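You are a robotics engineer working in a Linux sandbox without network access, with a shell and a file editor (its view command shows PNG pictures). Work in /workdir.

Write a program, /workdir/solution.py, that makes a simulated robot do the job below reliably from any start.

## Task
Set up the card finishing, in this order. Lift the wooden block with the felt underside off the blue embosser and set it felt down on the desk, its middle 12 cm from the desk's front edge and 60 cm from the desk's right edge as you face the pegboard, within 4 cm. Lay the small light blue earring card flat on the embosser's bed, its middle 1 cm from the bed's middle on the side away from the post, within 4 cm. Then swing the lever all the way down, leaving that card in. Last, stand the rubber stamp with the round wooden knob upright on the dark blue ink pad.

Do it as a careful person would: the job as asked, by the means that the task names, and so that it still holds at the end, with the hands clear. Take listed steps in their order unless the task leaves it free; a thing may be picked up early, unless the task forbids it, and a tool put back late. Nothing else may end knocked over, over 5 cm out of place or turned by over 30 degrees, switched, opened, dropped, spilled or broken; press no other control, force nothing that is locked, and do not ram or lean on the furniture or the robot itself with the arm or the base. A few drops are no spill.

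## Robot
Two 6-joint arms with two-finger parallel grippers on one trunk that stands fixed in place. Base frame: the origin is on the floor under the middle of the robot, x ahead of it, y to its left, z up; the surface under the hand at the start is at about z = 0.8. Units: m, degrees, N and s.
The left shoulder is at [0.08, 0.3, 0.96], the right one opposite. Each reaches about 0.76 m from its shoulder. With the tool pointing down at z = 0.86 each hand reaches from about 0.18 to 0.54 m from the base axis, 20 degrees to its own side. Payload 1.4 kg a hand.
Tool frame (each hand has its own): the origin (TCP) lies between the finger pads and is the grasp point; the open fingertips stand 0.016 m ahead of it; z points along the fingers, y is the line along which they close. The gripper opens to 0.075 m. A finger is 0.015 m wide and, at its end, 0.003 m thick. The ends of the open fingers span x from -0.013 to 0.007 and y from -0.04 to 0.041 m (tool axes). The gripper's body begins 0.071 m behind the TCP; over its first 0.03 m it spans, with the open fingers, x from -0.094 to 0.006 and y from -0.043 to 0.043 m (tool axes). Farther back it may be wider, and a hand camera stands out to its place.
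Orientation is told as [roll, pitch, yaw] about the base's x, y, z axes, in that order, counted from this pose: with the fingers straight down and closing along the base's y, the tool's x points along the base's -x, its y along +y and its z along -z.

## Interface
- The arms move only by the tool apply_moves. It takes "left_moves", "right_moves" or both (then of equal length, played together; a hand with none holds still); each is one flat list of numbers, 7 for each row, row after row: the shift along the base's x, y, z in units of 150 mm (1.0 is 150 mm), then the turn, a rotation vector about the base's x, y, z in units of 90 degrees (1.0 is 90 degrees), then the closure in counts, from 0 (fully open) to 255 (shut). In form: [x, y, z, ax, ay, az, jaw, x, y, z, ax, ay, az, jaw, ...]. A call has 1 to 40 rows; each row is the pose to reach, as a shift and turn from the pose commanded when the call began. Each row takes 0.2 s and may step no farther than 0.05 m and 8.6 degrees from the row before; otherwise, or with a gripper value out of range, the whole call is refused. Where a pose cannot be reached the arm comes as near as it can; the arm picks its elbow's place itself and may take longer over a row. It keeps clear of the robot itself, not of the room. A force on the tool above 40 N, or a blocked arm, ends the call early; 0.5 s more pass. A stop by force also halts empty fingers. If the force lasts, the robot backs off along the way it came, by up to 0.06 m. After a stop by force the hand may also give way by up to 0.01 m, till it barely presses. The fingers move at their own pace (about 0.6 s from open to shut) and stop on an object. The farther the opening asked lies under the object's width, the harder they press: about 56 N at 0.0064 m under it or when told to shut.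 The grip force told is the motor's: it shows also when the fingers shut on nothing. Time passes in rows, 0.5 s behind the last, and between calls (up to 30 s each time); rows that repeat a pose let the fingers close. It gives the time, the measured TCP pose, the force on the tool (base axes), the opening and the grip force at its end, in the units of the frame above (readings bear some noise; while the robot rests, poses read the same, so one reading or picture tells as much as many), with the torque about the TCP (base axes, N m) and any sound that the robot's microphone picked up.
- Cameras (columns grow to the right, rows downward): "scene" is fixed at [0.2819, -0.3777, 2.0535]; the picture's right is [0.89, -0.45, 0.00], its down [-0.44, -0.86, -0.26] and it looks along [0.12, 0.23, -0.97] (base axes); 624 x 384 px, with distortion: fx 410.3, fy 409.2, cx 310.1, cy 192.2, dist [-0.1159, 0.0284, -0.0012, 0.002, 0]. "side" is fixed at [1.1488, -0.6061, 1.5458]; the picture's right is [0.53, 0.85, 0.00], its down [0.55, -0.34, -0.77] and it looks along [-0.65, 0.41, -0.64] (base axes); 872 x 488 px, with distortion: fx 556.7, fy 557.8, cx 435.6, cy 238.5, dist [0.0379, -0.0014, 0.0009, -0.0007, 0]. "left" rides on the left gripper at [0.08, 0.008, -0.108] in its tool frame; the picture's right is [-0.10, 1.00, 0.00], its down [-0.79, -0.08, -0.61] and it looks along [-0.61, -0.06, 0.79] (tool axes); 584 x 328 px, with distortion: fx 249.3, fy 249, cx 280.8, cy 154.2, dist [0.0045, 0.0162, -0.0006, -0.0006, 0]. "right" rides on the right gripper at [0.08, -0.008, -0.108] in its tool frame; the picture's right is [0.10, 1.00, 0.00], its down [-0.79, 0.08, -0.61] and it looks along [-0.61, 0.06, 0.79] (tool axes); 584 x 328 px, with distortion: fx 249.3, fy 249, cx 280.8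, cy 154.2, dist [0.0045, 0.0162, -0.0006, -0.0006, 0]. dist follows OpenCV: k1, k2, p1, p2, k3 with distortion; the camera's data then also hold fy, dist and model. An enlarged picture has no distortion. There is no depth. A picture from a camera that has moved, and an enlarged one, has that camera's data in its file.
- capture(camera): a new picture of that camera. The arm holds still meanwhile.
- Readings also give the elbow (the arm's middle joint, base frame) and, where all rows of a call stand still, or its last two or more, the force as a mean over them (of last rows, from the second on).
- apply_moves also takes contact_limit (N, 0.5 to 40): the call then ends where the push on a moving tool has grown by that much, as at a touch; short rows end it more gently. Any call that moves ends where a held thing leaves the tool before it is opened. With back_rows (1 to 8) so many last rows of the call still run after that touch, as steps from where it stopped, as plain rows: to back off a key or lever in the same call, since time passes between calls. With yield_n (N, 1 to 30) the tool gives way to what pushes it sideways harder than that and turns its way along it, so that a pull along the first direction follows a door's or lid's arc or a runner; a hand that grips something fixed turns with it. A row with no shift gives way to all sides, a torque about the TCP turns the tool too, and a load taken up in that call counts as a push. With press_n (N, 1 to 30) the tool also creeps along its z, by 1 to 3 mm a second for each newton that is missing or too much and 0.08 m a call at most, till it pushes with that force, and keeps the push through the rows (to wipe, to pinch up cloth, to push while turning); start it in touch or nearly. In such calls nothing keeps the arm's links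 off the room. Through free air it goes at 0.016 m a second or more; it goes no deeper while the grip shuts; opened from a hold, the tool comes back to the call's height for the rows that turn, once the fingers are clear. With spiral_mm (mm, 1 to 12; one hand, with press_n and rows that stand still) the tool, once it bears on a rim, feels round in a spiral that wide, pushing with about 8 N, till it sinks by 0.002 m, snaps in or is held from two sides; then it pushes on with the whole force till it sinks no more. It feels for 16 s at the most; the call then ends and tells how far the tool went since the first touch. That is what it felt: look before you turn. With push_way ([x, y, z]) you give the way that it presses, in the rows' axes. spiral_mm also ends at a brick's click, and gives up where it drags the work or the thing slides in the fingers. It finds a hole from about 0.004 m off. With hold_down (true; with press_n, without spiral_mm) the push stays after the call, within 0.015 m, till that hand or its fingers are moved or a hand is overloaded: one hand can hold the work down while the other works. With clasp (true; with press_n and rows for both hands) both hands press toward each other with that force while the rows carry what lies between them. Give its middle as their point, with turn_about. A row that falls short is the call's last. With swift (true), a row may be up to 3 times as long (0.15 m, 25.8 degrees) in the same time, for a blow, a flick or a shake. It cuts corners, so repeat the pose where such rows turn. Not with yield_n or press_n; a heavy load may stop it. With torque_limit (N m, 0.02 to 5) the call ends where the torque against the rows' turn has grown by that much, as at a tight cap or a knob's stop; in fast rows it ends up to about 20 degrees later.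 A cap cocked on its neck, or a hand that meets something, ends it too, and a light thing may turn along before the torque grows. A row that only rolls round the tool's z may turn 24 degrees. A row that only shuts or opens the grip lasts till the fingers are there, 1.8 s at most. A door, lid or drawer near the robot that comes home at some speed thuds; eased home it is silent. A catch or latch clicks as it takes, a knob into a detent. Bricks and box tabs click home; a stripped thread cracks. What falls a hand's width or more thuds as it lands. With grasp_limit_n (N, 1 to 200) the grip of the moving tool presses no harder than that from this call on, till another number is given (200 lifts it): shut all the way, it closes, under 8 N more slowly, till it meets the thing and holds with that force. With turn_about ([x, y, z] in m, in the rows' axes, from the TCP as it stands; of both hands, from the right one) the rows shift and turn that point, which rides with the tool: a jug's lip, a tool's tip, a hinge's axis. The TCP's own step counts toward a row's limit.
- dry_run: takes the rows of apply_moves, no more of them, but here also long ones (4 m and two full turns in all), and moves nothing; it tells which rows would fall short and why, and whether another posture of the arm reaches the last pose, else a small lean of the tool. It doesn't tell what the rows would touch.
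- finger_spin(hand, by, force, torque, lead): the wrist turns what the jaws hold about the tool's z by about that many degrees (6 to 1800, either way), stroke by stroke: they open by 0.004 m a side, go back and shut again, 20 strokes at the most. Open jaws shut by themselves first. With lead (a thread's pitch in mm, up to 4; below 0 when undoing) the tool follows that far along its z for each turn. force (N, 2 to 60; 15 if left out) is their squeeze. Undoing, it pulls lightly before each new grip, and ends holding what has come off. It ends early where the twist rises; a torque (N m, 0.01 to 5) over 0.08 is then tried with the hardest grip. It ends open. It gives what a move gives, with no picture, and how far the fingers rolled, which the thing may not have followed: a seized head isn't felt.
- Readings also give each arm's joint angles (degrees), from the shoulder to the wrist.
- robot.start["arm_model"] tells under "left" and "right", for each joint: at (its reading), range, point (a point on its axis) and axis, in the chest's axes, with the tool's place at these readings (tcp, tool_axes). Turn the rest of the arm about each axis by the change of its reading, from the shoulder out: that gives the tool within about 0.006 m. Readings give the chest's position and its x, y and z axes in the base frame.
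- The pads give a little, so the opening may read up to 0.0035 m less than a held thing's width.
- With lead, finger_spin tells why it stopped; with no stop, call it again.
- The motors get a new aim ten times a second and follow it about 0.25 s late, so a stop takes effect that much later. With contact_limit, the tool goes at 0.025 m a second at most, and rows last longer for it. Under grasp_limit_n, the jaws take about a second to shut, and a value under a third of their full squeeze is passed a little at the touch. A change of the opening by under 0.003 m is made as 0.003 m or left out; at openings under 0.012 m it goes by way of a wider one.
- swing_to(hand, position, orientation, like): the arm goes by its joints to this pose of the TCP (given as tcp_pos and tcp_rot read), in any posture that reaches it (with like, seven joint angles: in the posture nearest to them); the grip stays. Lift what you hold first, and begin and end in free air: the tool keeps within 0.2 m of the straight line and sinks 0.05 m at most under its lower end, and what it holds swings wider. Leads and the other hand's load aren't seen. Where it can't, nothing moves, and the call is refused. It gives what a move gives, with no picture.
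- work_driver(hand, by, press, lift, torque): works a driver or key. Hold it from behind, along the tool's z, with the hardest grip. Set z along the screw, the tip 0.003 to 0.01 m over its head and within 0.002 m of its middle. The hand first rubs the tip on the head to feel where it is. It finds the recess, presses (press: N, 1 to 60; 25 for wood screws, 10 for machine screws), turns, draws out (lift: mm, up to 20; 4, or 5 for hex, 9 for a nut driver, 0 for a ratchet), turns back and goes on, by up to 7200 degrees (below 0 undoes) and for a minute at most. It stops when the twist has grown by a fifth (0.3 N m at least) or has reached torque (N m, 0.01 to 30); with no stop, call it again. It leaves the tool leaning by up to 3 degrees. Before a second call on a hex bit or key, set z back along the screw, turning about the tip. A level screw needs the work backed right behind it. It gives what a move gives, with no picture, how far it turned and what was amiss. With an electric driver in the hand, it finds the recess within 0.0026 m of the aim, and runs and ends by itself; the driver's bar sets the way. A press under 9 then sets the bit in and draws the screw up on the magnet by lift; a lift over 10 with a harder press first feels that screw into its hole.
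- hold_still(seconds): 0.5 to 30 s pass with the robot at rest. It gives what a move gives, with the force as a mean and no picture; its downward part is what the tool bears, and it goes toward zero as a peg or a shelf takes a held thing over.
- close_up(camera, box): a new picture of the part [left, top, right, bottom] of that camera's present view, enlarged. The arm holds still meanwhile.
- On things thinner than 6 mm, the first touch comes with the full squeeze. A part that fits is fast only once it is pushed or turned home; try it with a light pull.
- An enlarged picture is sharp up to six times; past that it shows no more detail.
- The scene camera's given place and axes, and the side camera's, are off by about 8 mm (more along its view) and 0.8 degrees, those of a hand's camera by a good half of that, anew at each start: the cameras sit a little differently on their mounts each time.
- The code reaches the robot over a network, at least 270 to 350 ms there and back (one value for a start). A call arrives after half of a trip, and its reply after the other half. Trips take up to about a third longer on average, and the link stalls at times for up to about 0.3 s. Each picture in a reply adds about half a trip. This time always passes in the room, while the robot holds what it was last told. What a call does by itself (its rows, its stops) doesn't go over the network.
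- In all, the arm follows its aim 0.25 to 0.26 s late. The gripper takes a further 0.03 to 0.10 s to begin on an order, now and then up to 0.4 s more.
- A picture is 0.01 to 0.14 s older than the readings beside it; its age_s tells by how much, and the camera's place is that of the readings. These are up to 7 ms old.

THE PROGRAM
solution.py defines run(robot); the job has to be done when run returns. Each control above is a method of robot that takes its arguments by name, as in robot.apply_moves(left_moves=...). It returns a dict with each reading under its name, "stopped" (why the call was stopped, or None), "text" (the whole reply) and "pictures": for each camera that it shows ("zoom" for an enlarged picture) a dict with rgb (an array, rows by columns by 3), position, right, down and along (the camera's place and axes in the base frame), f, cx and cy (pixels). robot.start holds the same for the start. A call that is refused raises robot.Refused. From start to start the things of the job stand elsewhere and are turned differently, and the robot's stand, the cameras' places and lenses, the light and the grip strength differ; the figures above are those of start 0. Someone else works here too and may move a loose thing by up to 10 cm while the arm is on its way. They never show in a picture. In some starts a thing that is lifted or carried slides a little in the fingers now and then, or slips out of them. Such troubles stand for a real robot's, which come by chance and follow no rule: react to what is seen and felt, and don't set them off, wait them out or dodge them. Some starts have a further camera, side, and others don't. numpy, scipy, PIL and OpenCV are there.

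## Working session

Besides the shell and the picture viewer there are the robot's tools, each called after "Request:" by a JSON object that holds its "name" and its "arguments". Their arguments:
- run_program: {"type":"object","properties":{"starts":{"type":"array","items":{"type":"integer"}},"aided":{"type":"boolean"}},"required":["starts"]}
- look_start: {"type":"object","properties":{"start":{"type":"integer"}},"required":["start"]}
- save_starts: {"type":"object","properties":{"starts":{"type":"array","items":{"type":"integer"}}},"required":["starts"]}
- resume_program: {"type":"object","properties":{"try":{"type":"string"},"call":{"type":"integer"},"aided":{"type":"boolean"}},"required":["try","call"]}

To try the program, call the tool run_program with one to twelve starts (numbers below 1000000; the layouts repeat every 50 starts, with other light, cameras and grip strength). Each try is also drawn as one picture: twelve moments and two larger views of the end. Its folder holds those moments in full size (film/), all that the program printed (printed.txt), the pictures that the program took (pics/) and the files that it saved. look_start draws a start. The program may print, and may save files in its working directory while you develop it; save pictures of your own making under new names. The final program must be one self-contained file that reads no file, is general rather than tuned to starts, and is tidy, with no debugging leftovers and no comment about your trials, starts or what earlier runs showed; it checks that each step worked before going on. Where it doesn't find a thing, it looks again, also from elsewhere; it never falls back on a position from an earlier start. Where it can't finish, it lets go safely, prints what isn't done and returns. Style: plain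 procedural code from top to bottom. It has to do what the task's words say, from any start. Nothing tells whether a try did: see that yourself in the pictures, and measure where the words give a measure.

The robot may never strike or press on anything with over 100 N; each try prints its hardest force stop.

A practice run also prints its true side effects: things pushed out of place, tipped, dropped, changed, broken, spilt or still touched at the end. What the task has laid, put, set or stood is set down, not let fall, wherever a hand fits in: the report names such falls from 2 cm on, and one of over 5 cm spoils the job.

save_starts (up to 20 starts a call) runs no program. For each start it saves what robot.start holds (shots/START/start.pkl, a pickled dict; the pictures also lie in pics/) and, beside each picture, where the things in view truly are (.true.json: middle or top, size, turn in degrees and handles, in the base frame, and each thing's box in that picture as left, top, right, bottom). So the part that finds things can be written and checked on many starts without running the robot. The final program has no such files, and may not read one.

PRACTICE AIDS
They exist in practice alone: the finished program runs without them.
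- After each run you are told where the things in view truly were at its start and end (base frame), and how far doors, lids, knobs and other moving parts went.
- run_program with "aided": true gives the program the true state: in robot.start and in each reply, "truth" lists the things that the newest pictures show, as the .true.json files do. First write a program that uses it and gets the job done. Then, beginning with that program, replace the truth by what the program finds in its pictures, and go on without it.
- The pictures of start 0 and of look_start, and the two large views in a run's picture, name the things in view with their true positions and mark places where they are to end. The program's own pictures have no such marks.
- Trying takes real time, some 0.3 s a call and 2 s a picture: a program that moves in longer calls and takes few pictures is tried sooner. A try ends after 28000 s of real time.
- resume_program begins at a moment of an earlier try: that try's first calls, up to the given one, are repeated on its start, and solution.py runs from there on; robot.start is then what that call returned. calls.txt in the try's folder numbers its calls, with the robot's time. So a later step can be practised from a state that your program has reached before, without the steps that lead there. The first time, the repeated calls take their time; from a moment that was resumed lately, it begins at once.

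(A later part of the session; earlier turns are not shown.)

Request:
{"name": "run_program", "arguments": {"starts": [1,11,25], "aided": true}}

```text
start 1: the program ran to its end; ended at 402 s after 163 calls; force stops 0; side effects: none; picture: runs/034_start1/film.png
truly, at the start (base frame, m): felt wiping block middle [0.495, -0.045, 0.829], turned -90.0 degrees; desk front top [0.43, -0.05, 0.8], turned -90.0 degrees; earring card middle [0.378, -0.147, 0.8], turned 137.0 degrees; embosser bed top [0.51, 0.0, 0.812], turned -90.0 degrees; embosser lever middle [0.534, 0.0, 0.88], turned to -0.0 degrees (shut 0.0, open 45.0); rubber stamp middle [0.538, 0.29, 0.839], turned 129.0 degrees; ink pad middle [0.371, 0.124, 0.807], turned -175.0 degrees; blue jar lid middle [0.615, 0.315, 0.867], turned -90.0 degrees; blue bead jar middle [0.615, 0.315, 0.835], turned -90.0 degrees; red jar lid middle [0.615, 0.24, 0.867], turned -90.0 degrees; red bead jar middle [0.615, 0.24, 0.835], turned -90.0 degrees; white jar lid middle [0.615, 0.39, 0.867], turned -90.0 degrees; white bead jar middle [0.615, 0.39, 0.835], turned -90.0 degrees; bangle middle [0.62, 0.48, 0.803], turned -90.0 degrees; index card middle [0.615, -0.52, 0.801], turned -90.0 degrees; card embosser middle [0.515, 0.0, 0.821], turned -90.0 degrees
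truly, at the end (base frame, m): felt wiping block middle [0.405, -0.241, 0.817], turned -90.0 degrees; desk front top [0.43, -0.05, 0.8], turned -90.0 degrees; earring card middle [0.378, -0.147, 0.8], turned 137.0 degrees; embosser bed top [0.51, 0.0, 0.812], turned -90.0 degrees; embosser lever middle [0.534, 0.0, 0.88], turned to -0.0 degrees (shut 0.0, open 45.0); rubber stamp middle [0.538, 0.29, 0.839], turned 129.0 degrees; ink pad middle [0.371, 0.124, 0.807], turned -175.0 degrees; card embosser middle [0.515, 0.0, 0.821], turned -90.0 degrees; red jar lid middle [0.615, 0.24, 0.867], turned -90.0 degrees; red bead jar middle [0.615, 0.24, 0.835], turned -90.0 degrees; blue jar lid middle [0.615, 0.315, 0.867], turned -90.0 degrees; pliers middle [0.758, -0.222, 0.808], turned -82.0 degrees; blue bead jar middle [0.615, 0.315, 0.835], turned -90.0 degrees; resin pendant middle [0.73, 0.24, 0.803], turned 0.0 degrees; spray bottle trigger middle [0.803, 0.235, 1.025], turned to -0.0 degrees (shut 0.0, open 20.0); index card middle [0.845, -0.06, 0.801], turned -90.0 degrees
truly, parts that move: embosser lever turns from 0 (shut) to 45 (open) degrees: -0 at the start, -0 to 44 on the way, -0 at the end; tare key slides from 0 (shut) to 2 (open) mm: -0 at the start, -0 to -0 on the way, -0 at the end; wide shallow drawer slides from 0 (shut) to 360 (open) mm: 0 at the start, 0 to 0 on the way, 0 at the end; spray bottle trigger turns from 0 (shut) to 20 (open) degrees: -0 at the start, -0 to -0 on the way, -0 at the end

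start 11: the program ran to its end; ended at 400 s after 161 calls; force stops 0; side effects: none; picture: runs/034_start11/film.png
truly, at the start (base frame, m): felt wiping block middle [0.495, 0.005, 0.829], turned -90.0 degrees; desk front top [0.43, 0.0, 0.8], turned -90.0 degrees; earring card middle [0.554, -0.076, 0.8], turned -8.0 degrees; embosser bed top [0.51, 0.05, 0.812], turned -90.0 degrees; embosser lever middle [0.534, 0.05, 0.88], turned to -0.0 degrees (shut 0.0, open 45.0); rubber stamp middle [0.49, 0.356, 0.839], turned -1.0 degrees; ink pad middle [0.367, 0.106, 0.807], turned -140.0 degrees; red jar lid middle [0.615, 0.29, 0.867], turned -90.0 degrees; red bead jar middle [0.615, 0.29, 0.835], turned -90.0 degrees; blue jar lid middle [0.615, 0.365, 0.867], turned -90.0 degrees; blue bead jar middle [0.615, 0.365, 0.835], turned -90.0 degrees; white jar lid middle [0.615, 0.44, 0.867], turned -90.0 degrees; white bead jar middle [0.615, 0.44, 0.835], turned -90.0 degrees; card embosser middle [0.515, 0.05, 0.821], turned -90.0 degrees; index card middle [0.615, -0.47, 0.801], turned -90.0 degrees; bangle middle [0.62, 0.53, 0.803], turned -90.0 degrees
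truly, at the end (base frame, m): felt wiping block middle [0.407, -0.221, 0.817], turned -91.0 degrees; desk front top [0.43, 0.0, 0.8], turned -90.0 degrees; earring card middle [0.554, -0.076, 0.8], turned -8.0 degrees; embosser bed top [0.51, 0.05, 0.812], turned -90.0 degrees; embosser lever middle [0.534, 0.05, 0.88], turned to -0.0 degrees (shut 0.0, open 45.0); rubber stamp middle [0.49, 0.356, 0.839], turned -1.0 degrees; ink pad middle [0.367, 0.106, 0.807], turned -140.0 degrees; card embosser middle [0.515, 0.05, 0.821], turned -90.0 degrees; red jar lid middle [0.615, 0.29, 0.867], turned -90.0 degrees; wide shallow drawer middle [0.493, 0.011, 0.698], slid to 0.0 (shut 0.0, open 0.36); red bead jar middle [0.615, 0.29, 0.835], turned -90.0 degrees; blue jar lid middle [0.615, 0.365, 0.867], turned -90.0 degrees; blue bead jar middle [0.615, 0.365, 0.835], turned -90.0 degrees; resin pendant middle [0.73, 0.29, 0.803], turned 0.0 degrees; pliers middle [0.758, -0.172, 0.808], turned -82.0 degrees; spray bottle trigger middle [0.803, 0.285, 1.025], turned to -0.0 degrees (shut 0.0, open 20.0)
truly, parts that move: embosser lever turns from 0 (shut) to 45 (open) degrees: -0 at the start, -0 to 45 on the way, -0 at the end; right top drawer slides from 0 (shut) to 360 (open) mm: 0 at the start, 0 to 0 on the way, 0 at the end; wide shallow drawer slides from 0 (shut) to 360 (open) mm: 0 at the start, 0 to 0 on the way, 0 at the end; counter plus key slides from 0 (shut) to 2 (open) mm: -0 at the start, -0 to -0 on the way, -0 at the end; tare key slides from 0 (shut) to 2 (open) mm: -0 at the start, -0 to -0 on the way, -0 at the end; spray bottle trigger turns from 0 (shut) to 20 (open) degrees: -0 at the start, -0 to -0 on the way, -0 at the end

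start 25: the program ran to its end; ended at 348 s after 138 calls; force stops 1, the hardest at 40 N; side effects: none; picture: runs/034_start25/film.png
truly, at the start (base frame, m): felt wiping block middle [0.545, -0.095, 0.829], turned -90.0 degrees; desk front top [0.48, -0.1, 0.8], turned -90.0 degrees; earring card middle [0.395, -0.168, 0.8], turned -124.0 degrees; embosser bed top [0.56, -0.05, 0.812], turned -90.0 degrees; embosser lever middle [0.584, -0.05, 0.88], turned to -0.0 degrees (shut 0.0, open 45.0); rubber stamp middle [0.551, 0.21, 0.839], turned -64.0 degrees; ink pad middle [0.439, 0.177, 0.807], turned 18.0 degrees; blue jar lid middle [0.665, 0.265, 0.867], turned -90.0 degrees; white jar lid middle [0.665, 0.34, 0.867], turned -90.0 degrees; blue bead jar middle [0.665, 0.265, 0.835], turned -90.0 degrees; white bead jar middle [0.665, 0.34, 0.835], turned -90.0 degrees; red jar lid middle [0.665, 0.19, 0.867], turned -90.0 degrees; red bead jar middle [0.665, 0.19, 0.835], turned -90.0 degrees; bangle middle [0.67, 0.43, 0.803], turned -90.0 degrees; card embosser middle [0.565, -0.05, 0.821], turned -90.0 degrees; wide shallow drawer middle [0.543, -0.089, 0.698], slid to 0.0 (shut 0.0, open 0.36)
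truly, at the end (base frame, m): felt wiping block middle [0.473, -0.283, 0.817], turned -89.0 degrees; desk front top [0.48, -0.1, 0.8], turned -90.0 degrees; earring card middle [0.395, -0.168, 0.8], turned -124.0 degrees; embosser bed top [0.59, -0.038, 0.812], turned -90.0 degrees; embosser lever middle [0.614, -0.038, 0.88], turned to -0.0 degrees (shut 0.0, open 45.0); rubber stamp middle [0.551, 0.21, 0.839], turned -64.0 degrees; ink pad middle [0.439, 0.177, 0.807], turned 18.0 degrees; card embosser middle [0.595, -0.038, 0.821], turned -90.0 degrees; wide shallow drawer middle [0.543, -0.089, 0.698], slid to 0.0 (shut 0.0, open 0.36); red jar lid middle [0.665, 0.19, 0.867], turned -90.0 degrees; red bead jar middle [0.665, 0.19, 0.835], turned -90.0 degrees; pliers middle [0.808, -0.272, 0.808], turned -82.0 degrees; blue jar lid middle [0.665, 0.265, 0.867], turned -90.0 degrees; resin pendant middle [0.78, 0.19, 0.803], turned 0.0 degrees; blue bead jar middle [0.665, 0.265, 0.835], turned -90.0 degrees; index card middle [0.895, -0.11, 0.801], turned -90.0 degrees
truly, parts that move: embosser lever turns from 0 (shut) to 45 (open) degrees: -0 at the start, -0 to 45 on the way, -0 at the end; wide shallow drawer slides from 0 (shut) to 360 (open) mm: 0 at the start, 0 to 0 on the way, 0 at the end; tare key slides from 0 (shut) to 2 (open) mm: -0 at the start, -0 to -0 on the way, -0 at the end; right top drawer slides from 0 (shut) to 360 (open) mm: 0 at the start, 0 to 0 on the way, 0 at the end; counter plus key slides from 0 (shut) to 2 (open) mm: -0 at the start, -0 to -0 on the way, -0 at the end; spray bottle trigger turns from 0 (shut) to 20 (open) degrees: -0 at the start, -0 to -0 on the way, -0 at the end
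FAILED
```

```bash
cd /workdir; grep -E "== TEST|push|REACHED|!!|STOPPED|Error|Traceback" runs/034_start*/log.txt | cut -c1-220; ls runs | tail -8
```

```text
runs/034_start1/log.txt:== TEST 0.01 0.002
runs/034_start1/log.txt:   push [499 6 933] ang 1.7 slid -2.8 | #56 true -0.0 [566 0] F [-1  0  6] dq [1 2 3] g 10.0 2
runs/034_start1/log.txt:   push [500 6 938] ang -1.2 slid 2.2 | #57 true -0.0 [566 0] F [-5 -2 -2] dq [ 0  0 -1] g 9.5 0
runs/034_start1/log.txt:   push [446 3 863] ang 41.6 slid 2.2 | #58 true 41.8 [566 0] F [-1 -2 24] dq [ 5 -1  7] g 9.2 0
runs/034_start1/log.txt:   push [446 4 862] ang 42.3 slid 2.2 | #59 true 42.3 [566 0] F [-2 -2 26] dq [ 4 -1  7] g 9.2 0
runs/034_start1/log.txt:   push [503 9 943] ang -3.3 slid 4.3 | #60 true -0.0 [566 0] F [-2  0 -2] dq [-1  1 -1] g 9.5 0
runs/034_start1/log.txt:   REACHED True
runs/034_start1/log.txt:== TEST 0.01 -0.002
runs/034_start1/log.txt:   push [494 7 938] ang 1.6 slid 2.1 | #75 true -0.0 [566 0] F [0 2 9] dq [1 2 3] g 9.0 0
runs/034_start1/log.txt:   push [496 8 945] ang -1.8 slid 2.9 | #76 true -0.0 [566 0] F [10  4  2] dq [1 0 0] g 9.0 0
runs/034_start1/log.txt:   push [432 -31 803] ang 69.1 slid 8.9 | #77 true -0.0 [566 0] F [ 0 -1  8] dq [2 0 1] g 9.0 0
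runs/034_start1/log.txt:   REACHED False
runs/034_start1/log.txt:== TEST 0.01 0.006
runs/034_start1/log.txt:   push [499 6 933] ang 2.6 slid -2.2 | #96 true -0.0 [566 0] F [-9 -3  4] dq [2 2 3] g 10.3 2
runs/034_start1/log.txt:   push [500 8 936] ang -0.9 slid 0.6 | #97 true -0.0 [566 0] F [-4 -2 -2] dq [0 0 0] g 9.2 0
runs/034_start1/log.txt:   push [446 5 862] ang 42.6 slid 3.1 | #98 true 42.3 [566 0] F [-4 -3 23] dq [ 5 -1  7] g 9.0 0
runs/034_start1/log.txt:   push [446 5 861] ang 42.8 slid 3.1 | #99 true 42.5 [566 0] F [-3 -1 25] dq [ 5 -1  7] g 9.0 0
runs/034_start1/log.txt:   push [502 10 939] ang -2.2 slid 1.6 | #100 true -0.0 [566 0] F [7 3 1] dq [-1  0  0] g 9.2 0
runs/034_start1/log.txt:   REACHED True
runs/034_start1/log.txt:== TEST 0.006 0.001
runs/034_start1/log.txt:   push [495 3 939] ang 3.0 slid -1.9 | #118 true -0.0 [566 0] F [-9 -5  2] dq [2 1 2] g 5.7 0
runs/034_start1/log.txt:   push [499 4 945] ang -2.3 slid 2.1 | #119 true -0.0 [566 0] F [-1  0  0] dq [ 1 -1 -1] g 5.7 0
runs/034_start1/log.txt:   push [438 2 860] ang 43.8 slid 2.7 | #120 true 43.5 [566 0] F [-1  1 25] dq [4 0 7] g 5.5 0
runs/034_start1/log.txt:   push [438 2 859] ang 44.3 slid 2.8 | #121 true 44.0 [566 0] F [-2  0 23] dq [4 0 7] g 5.5 0
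runs/034_start1/log.txt:   push [498 8 950] ang -3.3 slid 6.2 | #122 true -0.0 [566 0] F [ 1  0 -1] dq [ 1 -1 -1] g 5.7 0
runs/034_start1/log.txt:   REACHED True
runs/034_start1/log.txt:== TEST 0.006 -0.003
runs/034_start1/log.txt:   push [478 -5 905] ang 15.9 slid -14.5 | #140 true -0.0 [566 0] F [-6 -2  1] dq [ 1 -1  1] g 5.5 0
runs/034_start1/log.txt:   REACHED False
runs/034_start1/log.txt:== TEST 0.006 0.005
runs/034_start1/log.txt:   push [501 6 936] ang 3.5 slid -0.6 | #157 true -0.0 [566 0] F [ 8  3 10] dq [2 1 3] g 5.7 3
runs/034_start1/log.txt:   push [502 8 940] ang -1.1 slid 0.8 | #158 true -0.0 [566 0] F [7 3 0] dq [0 0 0] g 5.3 0
runs/034_start1/log.txt:   push [445 5 863] ang 42.9 slid 2.5 | #159 true 41.5 [566 0] F [-2 -1 23] dq [ 5 -1  7] g 5.0 0
runs/034_start1/log.txt:   push [445 5 863] ang 43.1 slid 2.4 | #160 true 41.7 [566 0] F [ 0  0 24] dq [4 0 7] g 5.0 0
runs/034_start1/log.txt:   push [504 12 949] ang -3.9 slid 7.7 | #161 true -0.0 [566 0] F [9 4 3] dq [-1  0 -1] g 5.3 0
runs/034_start1/log.txt:   REACHED True
runs/034_start11/log.txt:== TEST 0.01 0.002
runs/034_start11/log.txt:   push [503 49 937] ang 0.3 slid -1.0 | #56 true -0.0 [566 50] F [ 6 -2  9] dq [2 2 3] g 10.1 3
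runs/034_start11/log.txt:   push [504 47 940] ang -0.6 slid 0.3 | #57 true -0.0 [566 50] F [-9  3 -4] dq [0 0 0] g 9.6 0
runs/034_start11/log.txt:   push [447 46 859] ang 45.6 slid -0.1 | #58 true 45.0 [566 50] F [-2  1 22] dq [5 0 7] g 9.4 0
runs/034_start11/log.txt:   push [447 48 858] ang 46.0 slid -0.5 | #59 true 45.0 [566 50] F [ 0  0 22] dq [4 0 6] g 9.4 0
runs/034_start11/log.txt:   push [506 45 943] ang -2.2 slid 1.8 | #60 true -0.0 [566 50] F [ 3 -1  0] dq [-1  0 -1] g 9.6 0
runs/034_start11/log.txt:   REACHED True
runs/034_start11/log.txt:== TEST 0.01 -0.002
runs/034_start11/log.txt:   push [502 46 937] ang 0.7 slid -1.0 | #79 true -0.0 [566 50] F [2 0 8] dq [1 3 3] g 9.6 3
runs/034_start11/log.txt:   push [505 44 942] ang -1.5 slid 1.2 | #80 true -0.0 [566 50] F [ 6 -1  2] dq [0 0 0] g 9.1 0
runs/034_start11/log.txt:   push [447 47 858] ang 45.5 slid -0.8 | #81 true 45.0 [566 50] F [-1  1 22] dq [4 0 7] g 9.1 0
runs/034_start11/log.txt:   push [447 47 858] ang 45.5 slid -1.1 | #82 true 45.0 [566 50] F [-1  0 23] dq [4 0 6] g 9.1 0
runs/034_start11/log.txt:   push [506 43 946] ang -3.0 slid 4.0 | #83 true -0.0 [566 50] F [-2  0 -2] dq [ 0 -1  0] g 9.1 0
runs/034_start11/log.txt:   REACHED True
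runs/034_start11/log.txt:== TEST 0.01 0.006
runs/034_start11/log.txt:   push [509 49 942] ang 0.9 slid -0.7 | #100 true -0.0 [566 50] F [0 0 7] dq [1 2 3] g 10.1 0
runs/034_start11/log.txt:   push [510 48 945] ang -0.8 slid 0.7 | #101 true -0.0 [566 50] F [-5  2  0] dq [0 0 0] g 10.1 0
runs/034_start11/log.txt:   push [451 47 859] ang 48.2 slid -4.7 | #102 true 45.0 [566 50] F [ 2  0 20] dq [4 1 6] g 10.1 0
runs/034_start11/log.txt:   push [450 48 859] ang 48.4 slid -4.5 | #103 true 45.0 [566 50] F [ 2 -1 20] dq [4 1 6] g 10.1 0
runs/034_start11/log.txt:   push [514 45 954] ang -3.9 slid 7.3 | #104 true -0.0 [566 50] F [-3  1 -2] dq [ 1  0 -1] g 10.1 0
runs/034_start11/log.txt:   REACHED True
runs/034_start11/log.txt:== TEST 0.006 0.001
runs/034_start11/log.txt:   push [499 48 942] ang 2.2 slid 1.0 | #118 true -0.0 [566 50] F [-4  1  6] dq [2 1 3] g 6.0 0
runs/034_start11/log.txt:   push [499 47 947] ang -1.0 slid 2.1 | #119 true -0.0 [566 50] F [-6  1 -2] dq [0 0 0] g 6.0 0
runs/034_start11/log.txt:   push [438 50 857] ang 46.3 slid 1.9 | #120 true 45.0 [566 50] F [-2 -1 23] dq [ 4 -1  5] g 5.8 0
runs/034_start11/log.txt:   push [438 50 857] ang 46.5 slid 2.2 | #121 true 45.0 [566 50] F [ 0  0 23] dq [ 4 -1  5] g 5.8 0
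runs/034_start11/log.txt:   push [500 46 949] ang -1.7 slid 3.4 | #122 true -0.0 [566 50] F [ 0  1 -2] dq [-1  0  0] g 6.0 0
runs/034_start11/log.txt:   REACHED True
runs/034_start11/log.txt:== TEST 0.006 -0.003
runs/034_start11/log.txt:   push [497 49 942] ang 1.0 slid -0.1 | #136 true -0.0 [566 50] F [0 0 7] dq [1 2 3] g 6.0 0
runs/034_start11/log.txt:   push [499 48 945] ang -0.9 slid 0.6 | #137 true -0.0 [566 50] F [ 5 -2  2] dq [0 0 0] g 6.0 0
runs/034_start11/log.txt:   push [438 49 857] ang 45.7 slid 0.9 | #138 true 45.0 [566 50] F [-2  0 22] dq [4 0 6] g 6.0 0
runs/034_start11/log.txt:   push [438 49 857] ang 45.7 slid 0.8 | #139 true 45.0 [566 50] F [ 0 -3 24] dq [4 0 5] g 6.0 0
runs/034_start11/log.txt:   push [501 44 954] ang -3.4 slid 6.4 | #140 true -0.0 [566 50] F [-3  2 -2] dq [ 0  0 -1] g 6.0 0
runs/034_start11/log.txt:   REACHED True
runs/034_start11/log.txt:== TEST 0.006 0.005
runs/034_start11/log.txt:   push [503 53 939] ang 3.1 slid -1.6 | #155 true -0.0 [566 50] F [-5  2  4] dq [1 1 3] g 6.2 2
runs/034_start11/log.txt:   push [505 51 945] ang -1.5 slid 3.6 | #156 true -0.0 [566 50] F [ 4 -1  1] dq [0 0 0] g 6.0 0
runs/034_start11/log.txt:   push [440 55 858] ang 46.8 slid 5.9 | #157 true 45.0 [566 50] F [ 0 -1 22] dq [ 4 -2  6] g 6.0 0
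runs/034_start11/log.txt:   push [441 55 858] ang 46.6 slid 5.7 | #158 true 45.0 [566 50] F [-2 -1 22] dq [ 4 -1  6] g 6.0 0
runs/034_start11/log.txt:   push [507 48 948] ang -2.7 slid 4.7 | #159 true -0.0 [566 50] F [ 0  0 -2] dq [0 0 0] g 6.2 0
runs/034_start11/log.txt:   REACHED True
runs/034_start25/log.txt:== TEST 0.01 0.002
runs/034_start25/log.txt:   push [556 -47 945] ang 1.9 slid -3.4 | #56 true -0.0 [616 -50] F [5 0 9] dq [1 4 3] g 9.9 2
runs/034_start25/log.txt:   push [559 -45 954] ang -2.5 slid 4.6 | #57 true -0.0 [616 -50] F [-6 -1 -2] dq [ 1 -1  0] g 9.9 0
runs/034_start25/log.txt:   push [517 -40 860] ang 46.7 slid -15.0 | #58 true 45.0 [629 -43] F [-15  -8  18] dq [3 6 4] g 9.1 0
runs/034_start25/log.txt:   push [520 -39 860] ang 46.9 slid -17.3 | #59 true 45.0 [633 -41] F [ 2  1 19] dq [4 6 4] g 9.9 1
runs/034_start25/log.txt:   push [564 -42 965] ang -6.7 slid 11.6 | #60 true -0.0 [633 -42] F [-5 -2 -3] dq [ 1  0 -1] g 9.9 0
runs/034_start25/log.txt:   REACHED True
runs/034_start25/log.txt:== TEST 0.01 -0.002
runs/034_start25/log.txt:   push [614 -24 917] ang -5.9 slid -29.7 | #79 true -0.0 [633 -42] F [-1  0  3] dq [ 0 12  1] g 9.1 0
runs/034_start25/log.txt:   REACHED False
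runs/034_start25/log.txt:== TEST 0.01 0.006
runs/034_start25/log.txt:   push [571 -41 946] ang 3.4 slid -4.3 | #97 true -0.0 [632 -42] F [-11  -4   3] dq [2 4 2] g 10.6 1
runs/034_start25/log.txt:   push [573 -40 951] ang -1.5 slid 1.8 | #98 true -0.0 [632 -42] F [-8 -3 -2] dq [-1  0 -1] g 10.3 0
runs/034_start25/log.txt:   push [524 -38 860] ang 45.7 slid -8.4 | #99 true 45.0 [636 -40] F [-12  -7  19] dq [5 5 3] g 8.7 0
runs/034_start25/log.txt:   push [522 -39 859] ang 46.5 slid -7.2 | #100 true 45.0 [636 -40] F [-5 -2 20] dq [4 5 4] g 9.1 2
runs/034_start25/log.txt:   push [579 -36 970] ang -7.2 slid 15.2 | #101 true -0.0 [639 -39] F [3 0 1] dq [1 0 0] g 9.1 0
runs/034_start25/log.txt:   REACHED True
runs/034_start25/log.txt:== TEST 0.006 0.001
runs/034_start25/log.txt:   push [578 -36 949] ang 2.1 slid -3.0 | #113 true -0.0 [639 -39] F [0 1 7] dq [2 4 3] g 6.5 2
runs/034_start25/log.txt:   push [580 -35 955] ang -1.8 slid 2.6 | #114 true -0.0 [639 -39] F [8 2 3] dq [-1  0  0] g 6.1 1
runs/034_start25/log.txt:   push [507 -59 802] ang 73.7 slid 17.7 | #115 true -0.0 [645 -39] F [-16 -10   6] dq [0 6 0] g 4.9 0
runs/034_start25/log.txt:   REACHED False
runs/034_start25/log.txt:== TEST 0.006 -0.003
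runs/034_start25/log.txt:   push [546 -51 899] ang 27.9 slid -13.1 | #136 true -0.0 [645 -39] F [4 1 1] dq [-1  0  0] g 5.7 0
runs/034_start25/log.txt:   REACHED False
runs/034_start25/log.txt:#138 STOPPED stopped in row 8 (right hand): the force on the tool passed its limit at 40 N (the readings are from after the stop); the commanded pose is now the measured one
runs/034_start25/log.txt:    raise RuntimeError(reply['stopped'])
runs/034_start25/log.txt:RuntimeError: stopped in row 8 (right hand): the force on the tool passed its limit at 40 N (the readings are from after the stop); the commanded pose is now the measured one
runs/034_start25/log.txt:!! #138 FAILED
033_start3
033_start4
033_start6
033_start7
033_start9
034_start1
034_start11
034_start25
```

```bash
cd /workdir; cat src/a_head.py src/b_motion.py
```

```text
"""Card finishing: block off the embosser, card in, lever down, stamp onto the ink pad.

The fixed camera gives the layout. The arms are soft and their readings are off by
up to some centimetres, so each grasp and push is aimed with that hand's own camera.
Lengths are in metres and angles in degrees.
"""
import contextlib
import itertools

import cv2
import numpy as np
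from scipy.optimize import least_squares
from scipy.spatial.transform import Rotation

DESK_Z = 0.8
UP = np.array([0.0, 0.0, 1.0])
TIP = np.array([0.0, 0.0, 0.016])      # the fingertips in the tool frame
OPEN = 0.075

robot = None
now = {}        # the latest readings
aim = {}        # per hand: the commanded position and orientation
jaw = {}        # per hand: the commanded opening
origin = {}     # per hand that holds something: the pose at which that can be put back
white = {}      # per camera: the logarithm of the desk's colour
mount = {}      # per hand: how far its camera sits from the given place (tool frame)
world = {}      # where the desk's edges and the things were last seen


# ---------------------------------------------------------------- geometry

def turn(vector):
    """Rotation matrix of a rotation vector."""
    return cv2.Rodrigues(np.radians(np.asarray(vector, float)))[0]


def turn_vector(matrix):
    return Rotation.from_matrix(matrix).as_rotvec(degrees=True)


def heading(yaw):
    return np.array([np.cos(np.radians(yaw)), np.sin(np.radians(yaw)), 0.0])


def half_turn(angle):
    """The same line's angle between -90 and 90."""
    return (angle + 90) % 180 - 90


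def apart(a, b):
    """Horizontal distance."""
    return float(np.hypot(a[0] - b[0], a[1] - b[1]))


def at_height(point, z):
    return np.array([point[0], point[1], z])


def placed(thing, points):
    """Points of a thing's own frame in the base frame."""
    return thing['at'] + points @ turn([0, 0, thing['yaw']]).T


def pose(hand):
    """Measured position and orientation of the tool."""
    rot = Rotation.from_euler('xyz', now[hand + '_tcp_rot'], degrees=True).as_matrix()
    return np.array(now[hand + '_tcp_pos']), rot @ np.diag([-1.0, 1.0, -1.0])


def down(yaw, lean=0):
    """Fingers down and leaning toward yaw; the camera looks that way too."""
    return turn([0, 0, yaw]) @ turn([0, -lean, 0]) @ np.diag([-1.0, 1.0, -1.0])


def sideways(yaw, dip):
    """Fingers toward yaw, dipping below the level, one above the other; the camera is on their left."""
    return down(yaw, 90 - dip) @ turn([0, 0, 90])


def rounded_box(size, centre, radius=0.0, pitch=0.0):
    """Points that span a box with rounded edges."""
    corners = np.array(list(itertools.product((-1, 1), repeat=3))) * (np.array(size) / 2 - radius)
    if radius:
        ways = np.array([w for w in itertools.product(range(-2, 3), repeat=3) if any(w)], float)
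        ways /= np.linalg.norm(ways, axis=1, keepdims=True)
        corners = (corners[:, None] + radius * ways).reshape(-1, 3)
    return np.unique(corners.round(5), axis=0) @ turn([0, pitch, 0]).T + centre


# The embosser's frame: origin under the middle of its plate, x toward the post.
BED_Z = 0.012
PIVOT = np.array([0.051, 0.0, 0.030])
HANDLE = rounded_box((0.033, 0.030, 0.0105), (-0.004, 0, 0.1215), 0.0035, 49)
RIDGE = HANDLE[HANDLE[:, 2].argmax()] * [1, 0, 1]
CARD_SPOT = np.array([-0.015, 0.0, BED_Z])      # 1 cm from the bed's middle, away from the post

# Each thing as convex parts with their colours, standing on z = 0, long side along x.
SHAPES = {
    'card': [('light blue', rounded_box((0.060, 0.045, 0.001), (0, 0, 0.0005)))],
    'block': [('wood', rounded_box((0.070, 0.040, 0.023), (0, 0, 0.0225), 0.004))],
    'pad': [('dark blue', rounded_box((0.085, 0.060, 0.014), (0, 0, 0.007), 0.002))],
    'stamp': [('wood', rounded_box((0.058, 0.029, 0.011), (0, 0, 0.013), 0.002)),
              ('wood', rounded_box((0.030, 0.030, 0.030), (0, 0, 0.063), 0.015)),
              ('wood', rounded_box((0.014, 0.014, 0.050), (0, 0, 0.038), 0.007))],
    'embosser': [('blue', rounded_box((0.130, 0.144, BED_Z), (0, 0, BED_Z / 2), 0.002)),
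                 ('black', HANDLE)],
}

# A finger's cross sections: z, its reach along -x, its thickness (tool frame).
FINGER = [(0.016, -0.006, 0.003), (0.0, -0.017, 0.007), (-0.033, -0.044, 0.022), (-0.06, -0.095, 0.03)]

# The room that each thing takes: boxes by their low and high corners, in its own frame.
BOXES = {
    'embosser': [((-0.065, -0.072, 0), (0.065, 0.072, BED_Z)), ((0.005, -0.02, 0.03), (0.065, 0.02, 0.09)),
                 ((-0.02, -0.016, 0.09), (0.04, 0.016, 0.138))],
    'card': [((-0.03, -0.023, 0), (0.03, 0.023, 0.001))],
    'block': [((-0.035, -0.02, 0), (0.035, 0.02, 0.034))],
    'pad': [((-0.043, -0.03, 0), (0.043, 0.03, 0.015))],
    'stamp': [((-0.031, -0.016, 0), (0.031, 0.016, 0.02)), ((-0.015, -0.015, 0.02), (0.015, 0.015, 0.078))],
}
OBSTACLES = ['embosser', 'block', 'pad', 'stamp']


# ---------------------------------------------------------------- the arms

STIFFNESS = np.array([60, 85, 1, 80, 10.5, 10, 10])         # N m a radian
FRICTION = np.array([0.2, 0.8, 0, 0.5, 0.3, 0.3, 0.5])      # how far each joint trails its command


def call(control, **arguments):
    reply = getattr(robot, control)(**arguments)
    now.update(reply)
    return reply


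def joints(hand):
    return np.array(now[hand + '_joint angles'], float)


def chain(hand, angles):
    """The tool's position and orientation at these joint angles, and each joint's axis and a point on it."""
    model = robot.start['arm_model'][hand]
    rot, origin = np.transpose(robot.start['chest axes']), np.array(robot.start['chest position'])
    axes, points = [], []
    for axis, point, change in zip(np.array(model['axis']), np.array(model['point']), angles - model['at']):
        axes.append(rot @ axis)
        points.append(origin + rot @ point)
        step = turn(axis * change)
        origin, rot = origin + rot @ (point - step @ point), rot @ step
    return origin + rot @ model['tcp'], rot @ np.transpose(model['tool_axes']), np.array(axes), np.array(points)


def solve(hand, position, rot):
    """Joint angles for a pose, and the least room that a joint has left (below 0: out of reach)."""
    model = robot.start['arm_model'][hand]
    low, high = np.transpose(model['range'])
    angles = np.array([bearing(hand, position) * np.sign(model['axis'][0][2]), 30, 0, 90, 30, 90, 0], float)
    for _ in range(60):
        reached, turned, axes, points = chain(hand, angles)
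        miss = np.r_[position - reached, 0.2 * np.radians(turn_vector(rot @ turned.T))]
        if np.linalg.norm(miss) < 1e-4:
            return angles, min(angles[3] - 20, np.minimum(angles - low, high - angles)[high > low].min())
        jacobian = np.c_[np.cross(axes, reached - points), 0.2 * axes].T
        jacobian *= np.where(miss @ jacobian > 0, angles < high, angles > low)      # without joints at their limits
        step = np.degrees(jacobian.T @ np.linalg.solve(jacobian @ jacobian.T + 1e-5 * np.eye(6), miss))
        angles = np.clip(angles + step * min(1, 25 / np.abs(step).max()), low, high)
    return angles, -1


def shoulder(hand):
    return np.add(robot.start['chest position'], robot.start['arm_model'][hand]['point'][0])


def bearing(hand, point):
    """The direction from the shoulder to a point."""
    x, y = point[:2] - shoulder(hand)[:2]
    return np.degrees(np.arctan2(y, x))


def play(hand, path, hold=3, **options):
    """Sends the tool along a list of poses and keeps track of the commanded pose."""
    path = list(path) + [path[-1]] * hold
    closure = round(255 * (1 - jaw[hand] / OPEN))
    while path:
        position, rot = aim[hand]
        rows = []
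        while path and len(rows) < 40 and np.linalg.norm(turn_vector(path[0][1] @ rot.T)) < 160:
            aim[hand] = path.pop(0)
            rows.append([*(aim[hand][0] - position) / 0.15, *turn_vector(aim[hand][1] @ rot.T) / 90, closure])
        try:
            reply = call('apply_moves', **{hand + '_moves': [float(v) for row in rows for v in row]}, **options)
        except robot.Refused:
            aim[hand] = position, rot
            raise
        if reply['stopped']:
            aim[hand] = pose(hand)
            if 'left the tool' in reply['stopped']:
                origin.pop(hand, None)
            raise RuntimeError(reply['stopped'])
        if 'out of reach' in reply['text']:
            raise RuntimeError('the arm fell short of a pose')


def eased(count):
    return (1 - np.cos(np.pi * np.arange(1, count + 1) / count)) / 2


def line(hand, position, rot, step):
    """Rows from the commanded pose straight to another, gently started and ended."""
    start, start_rot = aim[hand]
    rotation = turn_vector(rot @ start_rot.T)
    count = int(1.6 * max(np.linalg.norm(position - start) / step, np.linalg.norm(rotation) / 8)) + 1
    return [(start + share * (position - start), turn(share * rotation) @ start_rot) for share in eased(count)]


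def move(hand, position, rot, step=0.03, within=None):
    """Goes straight to a pose, leading each joint by its friction; with within, till the reading is that near."""
    goal, room = solve(hand, position, rot)
    if room == -1:
        raise RuntimeError('a pose is out of reach')
    for attempt in range(4):
        way = np.sign(goal - joints(hand)) * (np.abs(goal - joints(hand)) > 0.12)
        lead = way * FRICTION
        if attempt:
            trail = solve(hand, *aim[hand])[0] - joints(hand)
            lead = np.where(way == 0, trail, way * np.maximum(FRICTION, way * trail))
        play(hand, line(hand, *chain(hand, goal + lead)[:2], step))
        if within is None or np.linalg.norm(pose(hand)[0] - position) < within:
            return


def swing(hand, position, rot):
    """A long move through free air by the joints, never dipping under the straight line."""
    start, (goal, room) = solve(hand, *aim[hand])[0], solve(hand, position, rot)
    if room == -1:
        raise RuntimeError('a pose is out of reach')
    for count in itertools.count(3, 2):
        path = [aim[hand]]
        for share in eased(count):
            point, turned = chain(hand, start + share * (goal - start))[:2]
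            path.append((at_height(point, max(point[2], (1 - share) * aim[hand][0][2] + share * position[2])), turned))
        if all(np.linalg.norm(b[0] - a[0]) < 0.045 and np.linalg.norm(turn_vector(b[1] @ a[1].T)) < 8.3
               for a, b in zip(path, path[1:])):
            return play(hand, path[1:])


def reset_aim(hand):
    """Pressing can shift the commanded pose by an unknown amount; in free air this sets it anew."""
    call('swing_to', hand=hand, position=now[hand + '_tcp_pos'], orientation=now[hand + '_tcp_rot'],
         like=now[hand + '_joint angles'])
    aim[hand] = pose(hand)


def grip(hand, opening, force=200):
    jaw[hand] = opening
    play(hand, [aim[hand]], hold=0, grasp_limit_n=force)


def holds(hand, width):
    return abs(now[hand + '_finger_gap'] - width) < 0.007 and now[hand + '_gripper_force'] > 4


def set_down(hand, position, rot):
    """Lowers what the hand holds till it stands, then takes the push off."""
    for depth in (0.01, 0.02, 0.03, 0.04):
        move(hand, position - depth * UP, rot, step=0.005)
        if pose(hand)[0][2] > position[2] - depth + 0.006:
            return play(hand, line(hand, *pose(hand), 0.005))
    raise RuntimeError('nothing took the weight')


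def box_distance(points, names):
    """Distance of points from the named things, below 0 inside them."""
    least = np.full(points.shape[:-1], 1.0)
    for name in names:
        if world.get(name):
            local = (points - world[name]['at']) @ turn([0, 0, world[name]['yaw']])
            for low, high in BOXES[name]:
                out = np.maximum(low - local, local - high)
                least = np.minimum(least, np.linalg.norm(np.maximum(out, 0), axis=-1) + np.minimum(out.max(axis=-1), 0))
    return least


def hand_points(opening):
    """Points all over the fingers, the gripper's body and its camera, in the tool frame."""
    heights, backs, thicknesses = np.array(FINGER)[::-1].T
    points = [(x, side * (opening / 2 + y), z) for z in np.linspace(-0.06, 0.005, 6) for side in (-1, 1)
              for x in np.linspace(np.interp(z, heights, backs), 0.006, 4)
              for y in (0, np.interp(z, heights, thicknesses))]
    points += itertools.product(np.linspace(-0.094, 0.006, 6), np.linspace(-0.05, 0.05, 6), (-0.07, -0.1))
    points += itertools.product(np.linspace(0.03, 0.105, 4), (-0.025, 0, 0.025), (-0.097, -0.135))
    return np.array(points)


def fits(hand, points, rot, opening, avoid, back=0.08):
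    """Whether the hand reaches the points in this orientation, also from farther back, clear of the named things."""
    stations = [point - distance * rot[:, 2] for point in points for distance in (0, back)]
    return (all(box_distance(station + hand_points(opening) @ rot.T, avoid).min() > 0.006 for station in stations)
            and all(solve(hand, station, rot)[1] > 5 for station in stations))


def choose(hand, points, orientations, opening, avoid, back=0.08):
    for rot in orientations:
        if fits(hand, points, rot, opening, avoid, back):
            return rot
    raise RuntimeError('no way to get the hand there')


def rise(hand, height):
    """Draws the hand back along its fingers, then up, as well as it can reach."""
    position, rot = pose(hand)
    back = position - rot[:, 2] * min(0.06, (height - position[2]) / max(-rot[2, 2], 0.1))
    for point in (back, at_height(back, height)):
        if pose(hand)[0][2] < height - 0.01:
            play(hand, line(hand, *chain(hand, solve(hand, point, rot)[0])[:2], 0.025))


def travel(hand, position, rot):
    """Gets the empty hand to a pose above the desk, over whatever stands in the way."""
    body = hand_points(OPEN)
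    here = pose(hand)
    low = min(here[0][2], position[2])
    for height in (low, max(low, DESK_Z + 0.12), max(low, DESK_Z + 0.2)):
        stations = [here] + [(at_height(p, max(p[2], height)), r) for p, r in (here, (position, rot))] + [(position, rot)]
        angles = [solve(hand, *station)[0] for station in stations]
        swept = np.array([point + body @ turned.T for a, b in zip(angles, angles[1:])
                          for point, turned, _, _ in (chain(hand, a + s * (b - a)) for s in np.linspace(0, 1, 12))])
        if swept[12:24, :, 2].min() > DESK_Z + 0.02 and box_distance(swept[12:24], OBSTACLES).min() > 0.03:
            break
    for station in angles[1:]:
        if np.abs(station - joints(hand)).max() > 3 or station is angles[-1]:
            swing(hand, *chain(hand, station)[:2])


def park(hand):
    """Takes the arm beside the robot, out of the fixed camera's way."""
    yaw = 80 * np.sign(shoulder(hand)[1])
    place = at_height(shoulder(hand) + 0.3 * heading(yaw), DESK_Z + 0.2)
    if apart(pose(hand)[0], place) > 0.03:
        rise(hand, DESK_Z + 0.13)
        travel(hand, place, down(yaw, 10))


def way_round(start, goal, avoid, margin):
    """The point to head for on the desk so as to get from start to goal past the named things."""
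    edge = front_x(start[1])
    vias = [at_height((edge + x, y), DESK_Z) for x in np.arange(0.045, 0.27, 0.01)
            for y in np.arange(min(start[1], goal[1]) - 0.08, max(start[1], goal[1]) + 0.08, 0.01)]
    vias = np.array([at_height(goal, DESK_Z)] + [via for via in vias if apart(via, start) > 0.03])
    cost = 0.02 * (np.arange(len(vias)) > 0)
    for end in (start, goal):
        legs = at_height(end, DESK_Z) - vias
        crowding = np.maximum(margin - box_distance(vias + np.linspace(0, 1, 40)[:, None, None] * legs, avoid), 0)
        cost += np.linalg.norm(legs, axis=1) * (1 + 400 * crowding.mean(axis=0))
    return at_height(vias[cost.argmin()], goal[2])
```

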